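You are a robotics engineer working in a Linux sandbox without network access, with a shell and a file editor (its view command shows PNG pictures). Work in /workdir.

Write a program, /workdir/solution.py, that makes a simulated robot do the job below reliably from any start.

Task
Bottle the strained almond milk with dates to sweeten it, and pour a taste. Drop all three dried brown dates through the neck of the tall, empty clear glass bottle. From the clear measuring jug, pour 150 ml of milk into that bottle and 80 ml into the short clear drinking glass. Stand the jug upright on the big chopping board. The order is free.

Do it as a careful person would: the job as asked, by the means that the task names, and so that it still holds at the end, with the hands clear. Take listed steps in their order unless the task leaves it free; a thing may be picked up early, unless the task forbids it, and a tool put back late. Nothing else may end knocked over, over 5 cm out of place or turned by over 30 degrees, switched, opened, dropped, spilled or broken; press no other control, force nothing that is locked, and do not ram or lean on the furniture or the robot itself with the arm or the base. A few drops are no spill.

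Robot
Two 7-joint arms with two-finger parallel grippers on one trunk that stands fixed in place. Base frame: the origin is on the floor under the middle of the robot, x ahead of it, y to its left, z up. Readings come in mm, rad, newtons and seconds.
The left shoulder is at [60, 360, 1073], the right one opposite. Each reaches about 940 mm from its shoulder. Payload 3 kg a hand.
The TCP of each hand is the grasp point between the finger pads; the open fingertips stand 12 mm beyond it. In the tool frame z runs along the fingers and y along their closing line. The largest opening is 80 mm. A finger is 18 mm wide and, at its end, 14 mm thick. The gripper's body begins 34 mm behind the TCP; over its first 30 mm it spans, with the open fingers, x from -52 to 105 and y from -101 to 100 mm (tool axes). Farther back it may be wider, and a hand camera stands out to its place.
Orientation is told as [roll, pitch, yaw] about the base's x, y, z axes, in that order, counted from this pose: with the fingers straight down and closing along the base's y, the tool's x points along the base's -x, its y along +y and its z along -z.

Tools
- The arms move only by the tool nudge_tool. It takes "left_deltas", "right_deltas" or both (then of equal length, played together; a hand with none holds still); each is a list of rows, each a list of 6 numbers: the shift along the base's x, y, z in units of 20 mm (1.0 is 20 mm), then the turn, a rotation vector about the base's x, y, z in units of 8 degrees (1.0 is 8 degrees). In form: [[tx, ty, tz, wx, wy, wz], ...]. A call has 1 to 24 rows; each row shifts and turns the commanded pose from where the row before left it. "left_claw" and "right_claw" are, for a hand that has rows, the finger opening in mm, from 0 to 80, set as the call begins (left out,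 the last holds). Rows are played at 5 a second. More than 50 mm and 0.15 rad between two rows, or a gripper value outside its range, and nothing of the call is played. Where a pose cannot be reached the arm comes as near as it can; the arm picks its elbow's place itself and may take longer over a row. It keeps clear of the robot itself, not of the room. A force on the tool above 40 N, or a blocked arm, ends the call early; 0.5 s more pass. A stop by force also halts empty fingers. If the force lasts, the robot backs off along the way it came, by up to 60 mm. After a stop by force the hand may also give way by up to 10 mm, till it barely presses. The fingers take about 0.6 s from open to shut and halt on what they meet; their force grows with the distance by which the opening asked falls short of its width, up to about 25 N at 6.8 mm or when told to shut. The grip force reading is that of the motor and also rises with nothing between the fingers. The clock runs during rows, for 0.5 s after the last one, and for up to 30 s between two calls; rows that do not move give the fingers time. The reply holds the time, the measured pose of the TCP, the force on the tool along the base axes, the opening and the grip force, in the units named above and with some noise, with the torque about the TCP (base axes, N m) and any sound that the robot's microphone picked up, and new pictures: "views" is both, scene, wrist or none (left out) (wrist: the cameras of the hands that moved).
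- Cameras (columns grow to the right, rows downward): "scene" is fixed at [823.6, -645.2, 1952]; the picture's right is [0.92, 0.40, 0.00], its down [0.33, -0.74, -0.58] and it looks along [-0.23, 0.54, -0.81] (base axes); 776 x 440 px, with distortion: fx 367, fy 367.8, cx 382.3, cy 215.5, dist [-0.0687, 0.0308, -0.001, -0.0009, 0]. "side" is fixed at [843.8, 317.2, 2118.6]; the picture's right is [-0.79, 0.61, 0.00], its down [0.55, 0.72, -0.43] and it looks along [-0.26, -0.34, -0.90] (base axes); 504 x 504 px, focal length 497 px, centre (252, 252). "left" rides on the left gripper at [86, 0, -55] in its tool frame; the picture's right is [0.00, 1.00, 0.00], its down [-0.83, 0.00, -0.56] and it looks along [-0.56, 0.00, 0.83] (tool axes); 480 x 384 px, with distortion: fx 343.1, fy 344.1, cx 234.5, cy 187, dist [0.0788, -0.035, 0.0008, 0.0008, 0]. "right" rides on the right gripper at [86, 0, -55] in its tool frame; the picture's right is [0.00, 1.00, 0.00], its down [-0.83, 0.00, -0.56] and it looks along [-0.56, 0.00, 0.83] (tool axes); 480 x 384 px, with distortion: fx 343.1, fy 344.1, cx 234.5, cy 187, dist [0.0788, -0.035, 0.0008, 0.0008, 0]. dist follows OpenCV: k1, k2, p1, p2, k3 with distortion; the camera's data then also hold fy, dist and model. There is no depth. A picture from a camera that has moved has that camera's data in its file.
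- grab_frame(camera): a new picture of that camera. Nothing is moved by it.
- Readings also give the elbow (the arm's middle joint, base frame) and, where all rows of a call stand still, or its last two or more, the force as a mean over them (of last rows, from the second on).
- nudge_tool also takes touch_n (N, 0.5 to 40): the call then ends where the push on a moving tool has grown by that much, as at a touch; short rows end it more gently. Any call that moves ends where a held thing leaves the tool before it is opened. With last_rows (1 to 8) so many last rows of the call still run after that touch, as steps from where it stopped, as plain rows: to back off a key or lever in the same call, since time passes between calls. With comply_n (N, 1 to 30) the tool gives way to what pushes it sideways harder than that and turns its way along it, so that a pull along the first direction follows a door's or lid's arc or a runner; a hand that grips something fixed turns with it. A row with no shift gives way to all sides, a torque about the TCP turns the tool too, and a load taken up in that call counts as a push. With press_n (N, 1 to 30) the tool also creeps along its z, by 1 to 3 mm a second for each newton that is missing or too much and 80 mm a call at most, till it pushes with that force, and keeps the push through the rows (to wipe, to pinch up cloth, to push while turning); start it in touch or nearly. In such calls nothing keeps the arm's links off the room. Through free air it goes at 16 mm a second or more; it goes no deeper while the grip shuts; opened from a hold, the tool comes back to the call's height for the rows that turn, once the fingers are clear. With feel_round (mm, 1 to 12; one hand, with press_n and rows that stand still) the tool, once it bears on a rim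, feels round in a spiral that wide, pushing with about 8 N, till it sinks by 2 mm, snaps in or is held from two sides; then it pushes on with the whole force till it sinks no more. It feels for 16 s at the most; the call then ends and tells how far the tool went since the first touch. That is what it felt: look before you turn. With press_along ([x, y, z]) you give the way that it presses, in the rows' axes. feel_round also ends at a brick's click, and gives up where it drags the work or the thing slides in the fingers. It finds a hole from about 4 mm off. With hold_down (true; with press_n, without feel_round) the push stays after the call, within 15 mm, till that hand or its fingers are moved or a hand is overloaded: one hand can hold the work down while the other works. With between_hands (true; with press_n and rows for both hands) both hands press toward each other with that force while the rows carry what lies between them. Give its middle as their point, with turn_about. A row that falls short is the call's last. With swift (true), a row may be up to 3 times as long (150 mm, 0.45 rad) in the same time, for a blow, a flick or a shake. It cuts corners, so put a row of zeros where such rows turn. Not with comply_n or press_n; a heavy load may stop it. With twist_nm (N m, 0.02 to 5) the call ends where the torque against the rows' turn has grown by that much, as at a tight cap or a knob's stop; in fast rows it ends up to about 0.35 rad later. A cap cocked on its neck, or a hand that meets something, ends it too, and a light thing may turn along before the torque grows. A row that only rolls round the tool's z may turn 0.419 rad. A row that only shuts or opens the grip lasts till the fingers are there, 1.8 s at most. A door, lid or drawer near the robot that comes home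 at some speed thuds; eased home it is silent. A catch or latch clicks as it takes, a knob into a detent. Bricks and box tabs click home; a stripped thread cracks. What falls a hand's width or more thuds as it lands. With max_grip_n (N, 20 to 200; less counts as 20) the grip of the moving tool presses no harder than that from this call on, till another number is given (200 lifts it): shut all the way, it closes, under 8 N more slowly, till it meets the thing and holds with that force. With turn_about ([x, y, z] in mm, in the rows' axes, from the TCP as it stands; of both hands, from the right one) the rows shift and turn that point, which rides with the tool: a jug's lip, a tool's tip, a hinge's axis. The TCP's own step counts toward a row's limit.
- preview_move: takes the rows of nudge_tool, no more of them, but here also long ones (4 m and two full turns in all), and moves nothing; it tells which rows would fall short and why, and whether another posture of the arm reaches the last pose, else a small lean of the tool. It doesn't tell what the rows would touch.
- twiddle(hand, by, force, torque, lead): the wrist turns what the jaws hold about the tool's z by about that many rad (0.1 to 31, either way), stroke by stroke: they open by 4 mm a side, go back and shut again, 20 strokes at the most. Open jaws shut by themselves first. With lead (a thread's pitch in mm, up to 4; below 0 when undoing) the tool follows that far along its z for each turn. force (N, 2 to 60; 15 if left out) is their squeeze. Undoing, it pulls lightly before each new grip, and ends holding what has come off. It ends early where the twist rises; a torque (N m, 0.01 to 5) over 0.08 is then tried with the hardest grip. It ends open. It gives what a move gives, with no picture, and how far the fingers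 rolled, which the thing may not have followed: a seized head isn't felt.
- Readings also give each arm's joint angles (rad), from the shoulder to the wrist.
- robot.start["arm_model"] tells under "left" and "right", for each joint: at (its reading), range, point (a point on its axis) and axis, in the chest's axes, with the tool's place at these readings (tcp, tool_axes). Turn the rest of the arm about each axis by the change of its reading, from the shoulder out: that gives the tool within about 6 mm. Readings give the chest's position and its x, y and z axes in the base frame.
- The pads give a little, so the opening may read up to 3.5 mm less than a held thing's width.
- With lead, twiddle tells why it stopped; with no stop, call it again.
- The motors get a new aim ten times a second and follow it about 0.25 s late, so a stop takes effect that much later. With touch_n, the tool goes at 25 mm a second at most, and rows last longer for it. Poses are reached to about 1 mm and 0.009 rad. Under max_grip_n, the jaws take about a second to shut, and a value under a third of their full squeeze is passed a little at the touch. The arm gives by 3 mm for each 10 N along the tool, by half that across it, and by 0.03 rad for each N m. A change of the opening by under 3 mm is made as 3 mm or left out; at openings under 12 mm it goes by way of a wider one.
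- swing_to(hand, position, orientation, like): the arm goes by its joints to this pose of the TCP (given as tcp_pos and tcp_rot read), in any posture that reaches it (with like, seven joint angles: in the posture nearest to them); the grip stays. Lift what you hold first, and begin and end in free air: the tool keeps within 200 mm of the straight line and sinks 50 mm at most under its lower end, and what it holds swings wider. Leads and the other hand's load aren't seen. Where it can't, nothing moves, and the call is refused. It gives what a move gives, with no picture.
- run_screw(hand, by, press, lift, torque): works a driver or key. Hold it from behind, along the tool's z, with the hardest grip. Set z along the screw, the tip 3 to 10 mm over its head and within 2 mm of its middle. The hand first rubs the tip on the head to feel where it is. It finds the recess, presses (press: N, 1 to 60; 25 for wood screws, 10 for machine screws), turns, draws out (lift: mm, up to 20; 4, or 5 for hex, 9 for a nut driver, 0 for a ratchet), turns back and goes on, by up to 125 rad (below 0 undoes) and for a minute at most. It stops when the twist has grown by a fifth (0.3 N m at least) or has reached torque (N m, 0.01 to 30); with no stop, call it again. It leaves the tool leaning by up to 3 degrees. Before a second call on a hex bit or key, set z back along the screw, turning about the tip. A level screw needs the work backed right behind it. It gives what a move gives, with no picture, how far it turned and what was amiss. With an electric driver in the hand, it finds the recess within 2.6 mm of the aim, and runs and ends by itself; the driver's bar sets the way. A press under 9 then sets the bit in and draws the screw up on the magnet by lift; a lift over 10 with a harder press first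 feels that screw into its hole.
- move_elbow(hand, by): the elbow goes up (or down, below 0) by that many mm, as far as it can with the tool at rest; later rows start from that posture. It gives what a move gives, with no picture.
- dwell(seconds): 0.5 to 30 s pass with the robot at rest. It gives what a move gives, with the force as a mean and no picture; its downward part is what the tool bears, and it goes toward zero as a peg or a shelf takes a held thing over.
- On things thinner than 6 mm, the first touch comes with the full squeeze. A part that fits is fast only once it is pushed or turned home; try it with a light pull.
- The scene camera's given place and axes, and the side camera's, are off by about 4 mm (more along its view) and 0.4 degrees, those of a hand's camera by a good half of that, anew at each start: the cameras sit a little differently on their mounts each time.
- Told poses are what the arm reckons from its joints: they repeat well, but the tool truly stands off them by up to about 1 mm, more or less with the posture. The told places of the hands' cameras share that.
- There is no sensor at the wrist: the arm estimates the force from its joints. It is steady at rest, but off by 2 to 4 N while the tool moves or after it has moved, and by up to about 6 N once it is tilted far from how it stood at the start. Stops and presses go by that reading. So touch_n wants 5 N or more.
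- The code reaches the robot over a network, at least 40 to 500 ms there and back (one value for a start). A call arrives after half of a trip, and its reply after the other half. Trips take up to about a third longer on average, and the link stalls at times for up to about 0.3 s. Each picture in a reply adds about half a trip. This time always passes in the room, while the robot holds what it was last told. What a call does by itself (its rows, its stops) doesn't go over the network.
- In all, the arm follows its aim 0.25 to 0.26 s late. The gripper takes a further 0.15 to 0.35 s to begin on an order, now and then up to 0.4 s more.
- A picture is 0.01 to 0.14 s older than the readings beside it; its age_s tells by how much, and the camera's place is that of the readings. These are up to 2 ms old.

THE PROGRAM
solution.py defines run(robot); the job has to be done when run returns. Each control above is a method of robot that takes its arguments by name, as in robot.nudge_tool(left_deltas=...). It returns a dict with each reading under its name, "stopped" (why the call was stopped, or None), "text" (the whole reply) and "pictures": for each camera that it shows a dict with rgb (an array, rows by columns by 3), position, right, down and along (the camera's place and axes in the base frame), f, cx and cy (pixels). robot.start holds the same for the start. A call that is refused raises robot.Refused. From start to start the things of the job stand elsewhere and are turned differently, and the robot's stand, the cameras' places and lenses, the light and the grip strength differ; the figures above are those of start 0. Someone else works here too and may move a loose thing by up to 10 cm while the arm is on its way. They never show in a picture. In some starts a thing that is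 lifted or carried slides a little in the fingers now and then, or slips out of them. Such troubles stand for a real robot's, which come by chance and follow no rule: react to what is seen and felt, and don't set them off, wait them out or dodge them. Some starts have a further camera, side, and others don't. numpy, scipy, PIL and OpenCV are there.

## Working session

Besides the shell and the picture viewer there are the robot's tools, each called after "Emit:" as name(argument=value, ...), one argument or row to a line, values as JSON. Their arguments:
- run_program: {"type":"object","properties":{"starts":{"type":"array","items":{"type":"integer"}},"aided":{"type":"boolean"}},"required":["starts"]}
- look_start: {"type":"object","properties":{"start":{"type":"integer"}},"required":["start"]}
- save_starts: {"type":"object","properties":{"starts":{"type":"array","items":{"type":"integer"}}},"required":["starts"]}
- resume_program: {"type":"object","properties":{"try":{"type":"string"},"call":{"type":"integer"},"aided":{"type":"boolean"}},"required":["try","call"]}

Start 0 reads:
time_s: 0.0
left_tcp_pos: [322.3, 94.2, 1437.8]
left_tcp_rot: [0.0, -0.002, -0.002]
left_wrist_force: [0.0, 0.0, 0.0]
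left_torque: [0.0, 0.0, 0.0]
left_width: 79.9
left_finger_force: 0.1
left_joint angles: [0.487, -0.332, 0.206, 1.426, 0.073, 2.037, 0.716]
left_elbow: [29.0, 356.9, 1398.1]
right_tcp_pos: [313.5, -121.3, 1472.3]
right_tcp_rot: [-0.002, -0.002, 0.0]
right_wrist_force: [0.0, 0.0, 0.0]
right_torque: [0.0, 0.0, 0.0]
right_width: 79.9
right_finger_force: 0.0
right_joint angles: [0.674, -0.302, 0.054, 1.29, 0.017, 2.154, 0.737]
right_elbow: [44.8, -366.1, 1399.0]
chest position: [-0.1, -0.2, 1073.1]
chest axes: [[1.0, 0.0, 0.0], [0.0, 1.0, 0.0], [0.0, 0.0, 1.0]]
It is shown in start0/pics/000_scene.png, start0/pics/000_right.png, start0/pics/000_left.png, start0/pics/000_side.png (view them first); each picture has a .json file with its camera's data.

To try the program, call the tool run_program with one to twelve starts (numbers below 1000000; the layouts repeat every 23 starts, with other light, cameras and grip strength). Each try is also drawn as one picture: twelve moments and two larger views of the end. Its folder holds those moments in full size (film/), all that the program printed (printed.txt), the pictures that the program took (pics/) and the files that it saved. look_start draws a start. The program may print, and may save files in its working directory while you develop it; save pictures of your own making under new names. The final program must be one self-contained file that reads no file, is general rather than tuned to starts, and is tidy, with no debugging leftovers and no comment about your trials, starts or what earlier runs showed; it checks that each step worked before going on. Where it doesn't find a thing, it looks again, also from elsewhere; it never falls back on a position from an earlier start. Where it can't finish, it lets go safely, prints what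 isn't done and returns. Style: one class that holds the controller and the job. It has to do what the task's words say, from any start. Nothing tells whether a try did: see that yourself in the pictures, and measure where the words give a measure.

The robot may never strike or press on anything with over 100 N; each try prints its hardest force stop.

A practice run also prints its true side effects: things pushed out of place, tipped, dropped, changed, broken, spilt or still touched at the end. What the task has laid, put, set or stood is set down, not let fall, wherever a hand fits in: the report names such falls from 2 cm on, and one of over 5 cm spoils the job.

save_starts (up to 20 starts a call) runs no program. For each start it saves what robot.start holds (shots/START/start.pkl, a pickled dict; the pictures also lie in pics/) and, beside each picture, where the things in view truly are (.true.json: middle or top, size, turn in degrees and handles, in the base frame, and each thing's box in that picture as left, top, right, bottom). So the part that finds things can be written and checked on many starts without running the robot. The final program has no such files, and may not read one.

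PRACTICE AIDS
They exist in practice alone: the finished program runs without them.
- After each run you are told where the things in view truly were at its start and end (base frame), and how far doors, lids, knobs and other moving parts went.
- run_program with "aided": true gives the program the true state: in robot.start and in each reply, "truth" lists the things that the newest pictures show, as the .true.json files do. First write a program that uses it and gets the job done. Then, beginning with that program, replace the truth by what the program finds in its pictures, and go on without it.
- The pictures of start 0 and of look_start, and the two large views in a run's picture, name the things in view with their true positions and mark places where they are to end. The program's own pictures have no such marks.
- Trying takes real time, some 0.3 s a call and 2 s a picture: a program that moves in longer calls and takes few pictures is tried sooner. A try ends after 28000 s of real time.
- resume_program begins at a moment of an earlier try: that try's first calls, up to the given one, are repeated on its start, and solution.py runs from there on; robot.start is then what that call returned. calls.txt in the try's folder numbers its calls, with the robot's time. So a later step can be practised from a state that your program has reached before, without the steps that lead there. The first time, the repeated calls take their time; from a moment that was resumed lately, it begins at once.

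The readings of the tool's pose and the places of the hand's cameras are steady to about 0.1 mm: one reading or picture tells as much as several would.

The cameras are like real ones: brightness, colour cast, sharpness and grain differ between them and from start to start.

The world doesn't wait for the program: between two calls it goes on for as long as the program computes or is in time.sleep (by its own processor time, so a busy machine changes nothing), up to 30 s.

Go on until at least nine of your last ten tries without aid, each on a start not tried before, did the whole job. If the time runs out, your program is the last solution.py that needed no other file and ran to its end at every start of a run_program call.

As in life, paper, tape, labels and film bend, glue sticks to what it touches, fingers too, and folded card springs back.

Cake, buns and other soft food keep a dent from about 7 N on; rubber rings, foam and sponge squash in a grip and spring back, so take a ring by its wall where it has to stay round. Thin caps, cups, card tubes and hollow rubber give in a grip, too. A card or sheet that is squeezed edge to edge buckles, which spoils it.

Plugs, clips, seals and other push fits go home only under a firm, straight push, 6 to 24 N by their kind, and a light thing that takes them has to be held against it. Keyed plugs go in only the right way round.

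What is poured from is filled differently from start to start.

```bash
cd /workdir; ls -laR . | head -50; for f in start0/pics/*.json; do echo $f; cat $f; echo; done; nproc; free -g; python3 -c "import cv2, numpy, scipy; print(cv2.__version__, numpy.__version__, scipy.__version__)"
```

```text
.:
total 16
drwxr-xr-x  4 agent agent 4096 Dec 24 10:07 .
drwxr-xr-x 22 root  root  4096 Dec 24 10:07 ..
drwxr-xr-x  2 agent agent 4096 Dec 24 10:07 pics
drwxr-xr-x  3 agent agent 4096 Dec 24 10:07 start0

./pics:
total 8
drwxr-xr-x 2 agent agent 4096 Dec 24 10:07 .
drwxr-xr-x 4 agent agent 4096 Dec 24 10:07 ..

./start0:
total 12
drwxr-xr-x 3 agent agent 4096 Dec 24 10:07 .
drwxr-xr-x 4 agent agent 4096 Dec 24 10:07 ..
drwxr-xr-x 2 agent agent 4096 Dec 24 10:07 pics

./start0/pics:
total 1384
drwxr-xr-x 2 agent agent   4096 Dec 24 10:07 .
drwxr-xr-x 3 agent agent   4096 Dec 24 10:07 ..
-rw-r--r-- 1 agent agent    271 Jan  1  1970 000_left.json
-rw-r--r-- 1 agent agent 240448 Jan  1  1970 000_left.png
-rw-r--r-- 1 agent agent    272 Jan  1  1970 000_right.json
-rw-r--r-- 1 agent agent 231367 Jan  1  1970 000_right.png
-rw-r--r-- 1 agent agent    275 Jan  1  1970 000_scene.json
-rw-r--r-- 1 agent agent 471245 Jan  1  1970 000_scene.png
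-rw-r--r-- 1 agent agent    196 Jan  1  1970 000_side.json
-rw-r--r-- 1 agent agent 441391 Jan  1  1970 000_side.png
start0/pics/000_left.json
{"position": [236.9, 94.7, 1491.7], "right": [0.0024, 1.0, -0.0011], "down": [0.8261, -0.0014, 0.5635], "along": [0.5635, -0.0022, -0.8261], "f": 343.1, "cx": 234.5, "cy": 187.0, "fy": 344.1, "dist": [0.0788, -0.035, 0.0008, 0.0008, 0], "model": "radial", "age_s": 0.036}
start0/pics/000_right.json
{"position": [228.7, -119.8, 1526.9], "right": [0.0021, 1.0, -0.0014], "down": [0.8265, -0.001, 0.5629], "along": [0.5629, -0.0024, -0.8265], "f": 343.1, "cx": 234.5, "cy": 187.0, "fy": 344.1, "dist": [0.0788, -0.035, 0.0008, 0.0008, 0], "model": "radial", "age_s": 0.046}
start0/pics/000_scene.json
{"position": [823.6, -645.2, 1952.0], "right": [0.9162, 0.4008, 0.0], "down": [0.3251, -0.7433, -0.5846], "along": [-0.2343, 0.5356, -0.8113], "f": 367.0, "cx": 382.3, "cy": 215.5, "fy": 367.8, "dist": [-0.0687, 0.0308, -0.001, -0.0009, 0], "model": "radial", "age_s": 0.085}
start0/pics/000_side.json
{"position": [843.8, 317.2, 2118.6], "right": [-0.7936, 0.6085, 0.0], "down": [0.5489, 0.7159, -0.4314], "along": [-0.2625, -0.3424, -0.9021], "f": 496.8, "cx": 252.0, "cy": 252.0, "age_s": 0.078}
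2
               total        used        free      shared  buff/cache   available
Mem:               3           0           3           0           0           3
Swap:              0           0           0
4.12.0 2.3.5 1.16.1
```

View /workdir/start0/pics/000_scene.png

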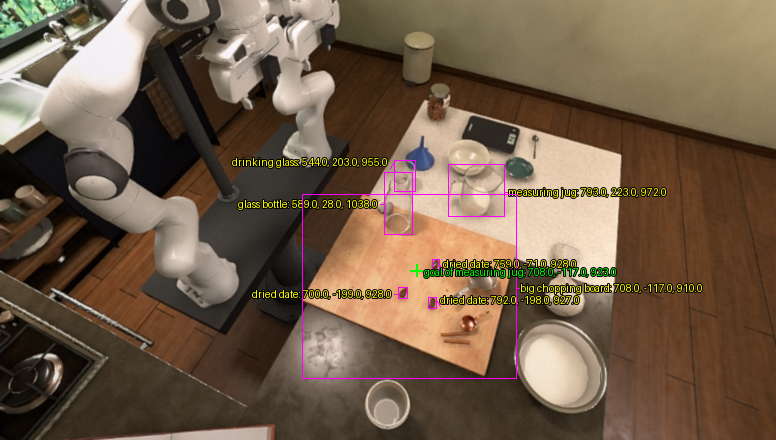

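View /workdir/start0/pics/000_side.png

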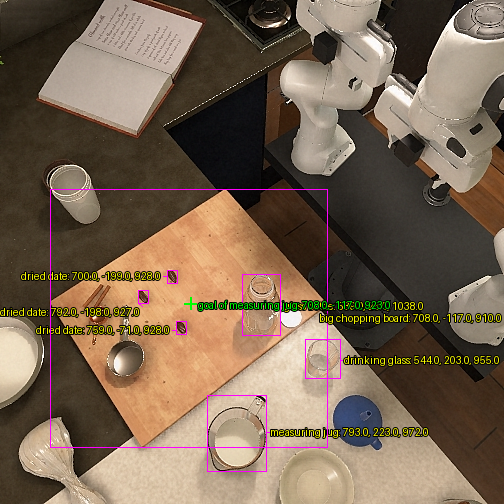

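View /workdir/start0/pics/000_left.png

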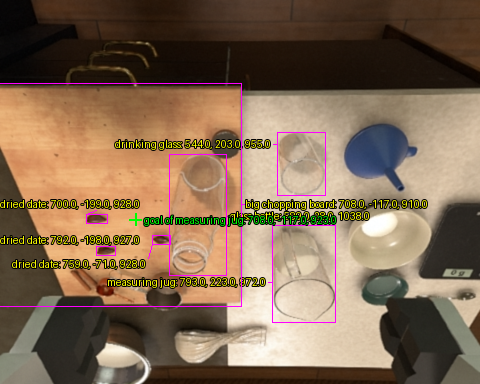

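View /workdir/start0/pics/000_right.png

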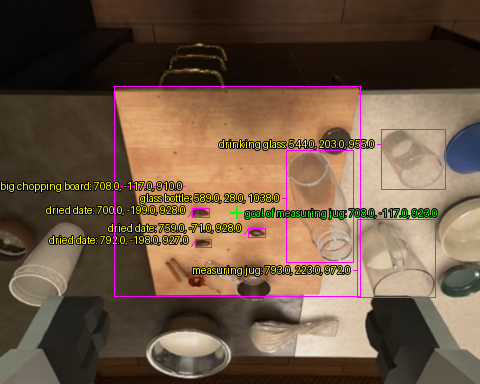

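Emit:
save_starts(
  starts=[0,1,2,3,4,5,6,7,8,9,10,11,12,13,14,15,16,17,18,19],
)

```text
shots/0: start.pkl, pics/000_scene.true.json, pics/000_right.true.json, pics/000_left.true.json, pics/000_side.true.json
shots/1: start.pkl, pics/000_scene.true.json, pics/000_right.true.json, pics/000_left.true.json, pics/000_side.true.json
shots/2: start.pkl, pics/000_scene.true.json, pics/000_right.true.json, pics/000_left.true.json, pics/000_side.true.json
shots/3: start.pkl, pics/000_scene.true.json, pics/000_right.true.json, pics/000_left.true.json, pics/000_side.true.json
shots/4: start.pkl, pics/000_scene.true.json, pics/000_right.true.json, pics/000_left.true.json, pics/000_side.true.json
shots/5: start.pkl, pics/000_scene.true.json, pics/000_right.true.json, pics/000_left.true.json, pics/000_side.true.json
shots/6: start.pkl, pics/000_scene.true.json, pics/000_right.true.json, pics/000_left.true.json, pics/000_side.true.json
shots/7: start.pkl, pics/000_scene.true.json, pics/000_right.true.json, pics/000_left.true.json, pics/000_side.true.json
shots/8: start.pkl, pics/000_scene.true.json, pics/000_right.true.json, pics/000_left.true.json, pics/000_side.true.json
shots/9: start.pkl, pics/000_scene.true.json, pics/000_right.true.json, pics/000_left.true.json, pics/000_side.true.json
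shots/10: start.pkl, pics/000_scene.true.json, pics/000_right.true.json, pics/000_left.true.json, pics/000_side.true.json
shots/11: start.pkl, pics/000_scene.true.json, pics/000_right.true.json, pics/000_left.true.json, pics/000_side.true.json
shots/12: start.pkl, pics/000_scene.true.json, pics/000_right.true.json, pics/000_left.true.json, pics/000_side.true.json
shots/13: start.pkl, pics/000_scene.true.json, pics/000_right.true.json, pics/000_left.true.json, pics/000_side.true.json
shots/14: start.pkl, pics/000_scene.true.json, pics/000_right.true.json, pics/000_left.true.json, pics/000_side.true.json
shots/15: start.pkl, pics/000_scene.true.json, pics/000_right.true.json, pics/000_left.true.json, pics/000_side.true.json
shots/16: start.pkl, pics/000_scene.true.json, pics/000_right.true.json, pics/000_left.true.json, pics/000_side.true.json
shots/17: start.pkl, pics/000_scene.true.json, pics/000_right.true.json, pics/000_left.true.json, pics/000_side.true.json
shots/18: start.pkl, pics/000_scene.true.json, pics/000_right.true.json, pics/000_left.true.json, pics/000_side.true.json
shots/19: start.pkl, pics/000_scene.true.json, pics/000_right.true.json, pics/000_left.true.json, pics/000_side.true.json
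```

Emit:
save_starts(
  starts=[20,21,22,23,24,25,26,27,28,29,30,31,32,33,34,35,36,37,38,39],
)

```text
shots/20: start.pkl, pics/000_scene.true.json, pics/000_right.true.json, pics/000_left.true.json, pics/000_side.true.json
shots/21: start.pkl, pics/000_scene.true.json, pics/000_right.true.json, pics/000_left.true.json, pics/000_side.true.json
shots/22: start.pkl, pics/000_scene.true.json, pics/000_right.true.json, pics/000_left.true.json, pics/000_side.true.json
shots/23: start.pkl, pics/000_scene.true.json, pics/000_right.true.json, pics/000_left.true.json, pics/000_side.true.json
shots/24: start.pkl, pics/000_scene.true.json, pics/000_right.true.json, pics/000_left.true.json, pics/000_side.true.json
shots/25: start.pkl, pics/000_scene.true.json, pics/000_right.true.json, pics/000_left.true.json, pics/000_side.true.json
shots/26: start.pkl, pics/000_scene.true.json, pics/000_right.true.json, pics/000_left.true.json, pics/000_side.true.json
shots/27: start.pkl, pics/000_scene.true.json, pics/000_right.true.json, pics/000_left.true.json, pics/000_side.true.json
shots/28: start.pkl, pics/000_scene.true.json, pics/000_right.true.json, pics/000_left.true.json, pics/000_side.true.json
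shots/29: start.pkl, pics/000_scene.true.json, pics/000_right.true.json, pics/000_left.true.json, pics/000_side.true.json
shots/30: start.pkl, pics/000_scene.true.json, pics/000_right.true.json, pics/000_left.true.json, pics/000_side.true.json
shots/31: start.pkl, pics/000_scene.true.json, pics/000_right.true.json, pics/000_left.true.json, pics/000_side.true.json
shots/32: start.pkl, pics/000_scene.true.json, pics/000_right.true.json, pics/000_left.true.json, pics/000_side.true.json
shots/33: start.pkl, pics/000_scene.true.json, pics/000_right.true.json, pics/000_left.true.json, pics/000_side.true.json
shots/34: start.pkl, pics/000_scene.true.json, pics/000_right.true.json, pics/000_left.true.json, pics/000_side.true.json
shots/35: start.pkl, pics/000_scene.true.json, pics/000_right.true.json, pics/000_left.true.json, pics/000_side.true.json
shots/36: start.pkl, pics/000_scene.true.json, pics/000_right.true.json, pics/000_left.true.json, pics/000_side.true.json
shots/37: start.pkl, pics/000_scene.true.json, pics/000_right.true.json, pics/000_left.true.json, pics/000_side.true.json
shots/38: start.pkl, pics/000_scene.true.json, pics/000_right.true.json, pics/000_left.true.json, pics/000_side.true.json
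shots/39: start.pkl, pics/000_scene.true.json, pics/000_right.true.json, pics/000_left.true.json, pics/000_side.true.json
```

```bash
cd /workdir; ls -R shots/0; for f in shots/0/pics/*scene.true.json shots/0/pics/*left.true.json; do echo $f; cat $f; echo; done; python3 -c "
import pickle
d=pickle.load(open('shots/0/start.pkl','rb'))
for k,v in d.items():
    if k=='pictures':
        for c,p in v.items():
            print(c,{a:(b if a!='rgb' else b.shape) for a,b in p.items()})
    else: print(k, v)
"
```

```text
shots/0:
pics
start.pkl

shots/0/pics:
000_left.json
000_left.png
000_left.true.json
000_right.json
000_right.png
000_right.true.json
000_scene.json
000_scene.png
000_scene.true.json
000_side.json
000_side.png
000_side.true.json
shots/0/pics/000_scene.true.json
{"time_s": 0.0, "things": [{"name": "dried date", "centre": [700.0, -199.0, 928.0], "size": [40.0, 20.0, 17.0], "yaw": 90.0, "tilt": 10, "foot_top_z": [916.0, 940.0], "box": [398, 287, 407, 298]}, {"name": "glass bottle", "centre": [589.0, 28.0, 1038.0], "size": [88.0, 88.0, 236.0], "yaw": 90.0, "tilt": 0, "foot_top_z": [920.0, 1156.0], "box": [384, 172, 412, 234]}, {"name": "dried date", "centre": [792.0, -198.0, 927.0], "size": [40.0, 20.0, 17.0], "yaw": 91.0, "tilt": 15, "foot_top_z": [913.0, 941.0], "box": [428, 297, 436, 308]}, {"name": "dried date", "centre": [759.0, -71.0, 928.0], "size": [40.0, 20.0, 17.0], "yaw": 90.0, "tilt": 11, "foot_top_z": [916.0, 940.0], "box": [432, 259, 439, 270]}, {"name": "measuring jug", "centre": [793.0, 223.0, 972.0], "size": [173.0, 120.0, 145.0], "yaw": -160.0, "tilt": 0, "foot_top_z": [900.0, 1045.0], "handles": [[718.0, 196.0, 980.0]], "box": [448, 164, 504, 216]}, {"name": "drinking glass", "centre": [544.0, 203.0, 955.0], "size": [72.0, 70.0, 109.0], "yaw":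 -172.0, "tilt": 0, "foot_top_z": [900.0, 1009.0], "box": [394, 160, 415, 191]}, {"name": "big chopping board", "centre": [708.0, -117.0, 910.0], "size": [440.0, 560.0, 20.0], "yaw": 90.0, "tilt": 0, "foot_top_z": [900.0, 920.0], "box": [302, 194, 516, 378]}]}
shots/0/pics/000_left.true.json
{"time_s": 0.0, "things": [{"name": "dried date", "centre": [700.0, -199.0, 928.0], "size": [40.0, 20.0, 17.0], "yaw": 90.0, "tilt": 10, "foot_top_z": [916.0, 940.0], "box": [86, 214, 107, 223]}, {"name": "glass bottle", "centre": [589.0, 28.0, 1038.0], "size": [88.0, 88.0, 236.0], "yaw": 90.0, "tilt": 0, "foot_top_z": [920.0, 1156.0], "box": [169, 154, 226, 275]}, {"name": "dried date", "centre": [792.0, -198.0, 927.0], "size": [40.0, 20.0, 17.0], "yaw": 91.0, "tilt": 15, "foot_top_z": [913.0, 941.0], "box": [96, 246, 115, 255]}, {"name": "dried date", "centre": [759.0, -71.0, 928.0], "size": [40.0, 20.0, 17.0], "yaw": 90.0, "tilt": 11, "foot_top_z": [916.0, 940.0], "box": [152, 235, 170, 244]}, {"name": "measuring jug", "centre": [793.0, 223.0, 972.0], "size": [173.0, 120.0, 145.0], "yaw": -160.0, "tilt": 0, "foot_top_z": [900.0, 1045.0], "handles": [[718.0, 196.0, 980.0]], "box": [272, 225, 335, 322]}, {"name": "drinking glass", "centre": [544.0, 203.0, 955.0], "size": [72.0, 70.0, 109.0], "yaw": -172.0, "tilt": 0, "foot_top_z": [900.0, 1009.0], "box": [277, 132, 325, 195]}, {"name": "big chopping board", "centre": [708.0, -117.0, 910.0], "size": [440.0, 560.0, 20.0], "yaw": 90.0, "tilt": 0, "foot_top_z": [900.0, 920.0], "box": [-16, 83, 241, 306]}]}
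stopped None
text time_s: 0.0
left_tcp_pos: [322.3, 94.2, 1437.8]
left_tcp_rot: [0.0, -0.002, -0.002]
left_wrist_force: [0.0, 0.0, 0.0]
left_torque: [0.0, 0.0, 0.0]
left_width: 79.9
left_finger_force: 0.1
left_joint angles: [0.487, -0.332, 0.206, 1.426, 0.073, 2.037, 0.716]
left_elbow: [29.0, 356.9, 1398.1]
right_tcp_pos: [313.5, -121.3, 1472.3]
right_tcp_rot: [-0.002, -0.002, 0.0]
right_wrist_force: [0.0, 0.0, 0.0]
right_torque: [0.0, 0.0, 0.0]
right_width: 79.9
right_finger_force: 0.0
right_joint angles: [0.674, -0.302, 0.054, 1.29, 0.017, 2.154, 0.737]
right_elbow: [44.8, -366.1, 1399.0]
chest position: [-0.1, -0.2, 1073.1]
chest axes: [[1.0, 0.0, 0.0], [0.0, 1.0, 0.0], [0.0, 0.0, 1.0]]
time_s 0.0
left_tcp_pos [322.3, 94.2, 1437.8]
left_tcp_rot [0.0, -0.002, -0.002]
left_wrist_force [0.0, 0.0, 0.0]
left_torque [0.0, 0.0, 0.0]
left_width 79.9
left_finger_force 0.1
left_joint angles [0.487, -0.332, 0.206, 1.426, 0.073, 2.037, 0.716]
left_elbow [29.0, 356.9, 1398.1]
right_tcp_pos [313.5, -121.3, 1472.3]
right_tcp_rot [-0.002, -0.002, 0.0]
right_wrist_force [0.0, 0.0, 0.0]
right_torque [0.0, 0.0, 0.0]
right_width 79.9
right_finger_force 0.0
right_joint angles [0.674, -0.302, 0.054, 1.29, 0.017, 2.154, 0.737]
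right_elbow [44.8, -366.1, 1399.0]
chest position [-0.1, -0.2, 1073.1]
chest axes [[1.0, 0.0, 0.0], [0.0, 1.0, 0.0], [0.0, 0.0, 1.0]]
scene {'position': array([ 823.6, -645.2, 1952. ]), 'right': array([0.9162, 0.4008, 0.    ]), 'down': array([ 0.3251, -0.7433, -0.5846]), 'along': array([-0.2343,  0.5356, -0.8113]), 'f': 367.0, 'cx': 382.3, 'cy': 215.5, 'fy': 367.8, 'dist': array([-0.0687,  0.0308, -0.001 , -0.0009,  0.    ]), 'model': 'radial', 'age_s': 0.085, 'rgb': (440, 776, 3)}
right {'position': array([ 228.7, -119.8, 1526.9]), 'right': array([ 0.0021,  1.    , -0.0014]), 'down': array([ 0.8265, -0.001 ,  0.5629]), 'along': array([ 0.5629, -0.0024, -0.8265]), 'f': 343.1, 'cx': 234.5, 'cy': 187.0, 'fy': 344.1, 'dist': array([ 0.0788, -0.035 ,  0.0008,  0.0008,  0.    ]), 'model': 'radial', 'age_s': 0.046, 'rgb': (384, 480, 3)}
left {'position': array([ 236.9,   94.7, 1491.7]), 'right': array([ 0.0024,  1.    , -0.0011]), 'down': array([ 0.8261, -0.0014,  0.5635]), 'along': array([ 0.5635, -0.0022, -0.8261]), 'f': 343.1, 'cx': 234.5, 'cy': 187.0, 'fy': 344.1, 'dist': array([ 0.0788, -0.035 ,  0.0008,  0.0008,  0.    ]), 'model': 'radial', 'age_s': 0.036, 'rgb': (384, 480, 3)}
side {'position': array([ 843.8,  317.2, 2118.6]), 'right': array([-0.7936,  0.6085,  0.    ]), 'down': array([ 0.5489,  0.7159, -0.4314]), 'along': array([-0.2625, -0.3424, -0.9021]), 'f': 496.8, 'cx': 252.0, 'cy': 252.0, 'age_s': 0.078, 'rgb': (504, 504, 3)}
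arm_model {'left': {'at': [0.48712, -0.33074, 0.2063, 1.42628, 0.07383, 2.0368, 0.71489], 'range': [[-2.86234, 2.86234], [-1.72788, 1.72788], [-2.86234, 2.86234], [0.10472, 3.03687], [-2.86234, 2.86234], [-0.57596, 3.12414], [-3.64774, 2.07694]], 'point': [[60.0, 360.0, 0.0], [60.0, 360.0, 0.0], [-30.7, 408.0, 298.9], [28.9, 357.4, 325.1], [255.5, 152.0, 571.6], [255.5, 152.0, 571.6], [322.0, 94.2, 464.8]], 'axis': [[0.0, 0.0, -1.0], [0.4681, 0.8837, 0.0], [0.287, -0.152, -0.9458], [0.6293, 0.7743, 0.0665], [-0.6734, 0.586, -0.4507], [0.6563, 0.7545, 0.0006], [-0.0016, 0.0006, 1.0]], 'slides': [False, False, False, False, False, False, False], 'tcp': [322.2, 94.1, 364.8], 'tool_axes': [[-1.0, 0.001, -0.0016], [0.001, 1.0, -0.0006], [0.0016, -0.0006, -1.0]]}, 'right': {'at': [0.67317, -0.30264, 0.0548, 1.29015, 0.01745, 2.15356, 0.73583], 'range': [[-2.86234, 2.86234], [-1.72788, 1.72788], [-2.86234, 2.86234], [0.10472, 3.03687], [-2.86234, 2.86234], [-0.57596, 3.12414], [-3.64774, 2.07694]], 'point': [[60.0, -360.0, 0.0], [60.0, -360.0, 0.0], [-13.6, -418.7, 301.6], [45.0, -366.1, 326.2], [247.9, -180.1, 606.4], [247.9, -180.1, 606.4], [313.3, -121.2, 499.4]], 'axis': [[0.0, 0.0, 1.0], [-0.6235, 0.7818, 0.0], [-0.233, -0.1858, 0.9546], [-0.6634, 0.7481, -0.0163], [0.6187, 0.5607, 0.5502], [-0.6707, 0.7417, -0.0017], [0.001, -0.0013, -1.0]], 'slides': [False, False, False, False, False, False, False], 'tcp': [313.4, -121.4, 399.4], 'tool_axes': [[-1.0, 0.0007, -0.001], [0.0007, 1.0, -0.0013], [0.001, -0.0013, -1.0]]}}
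```

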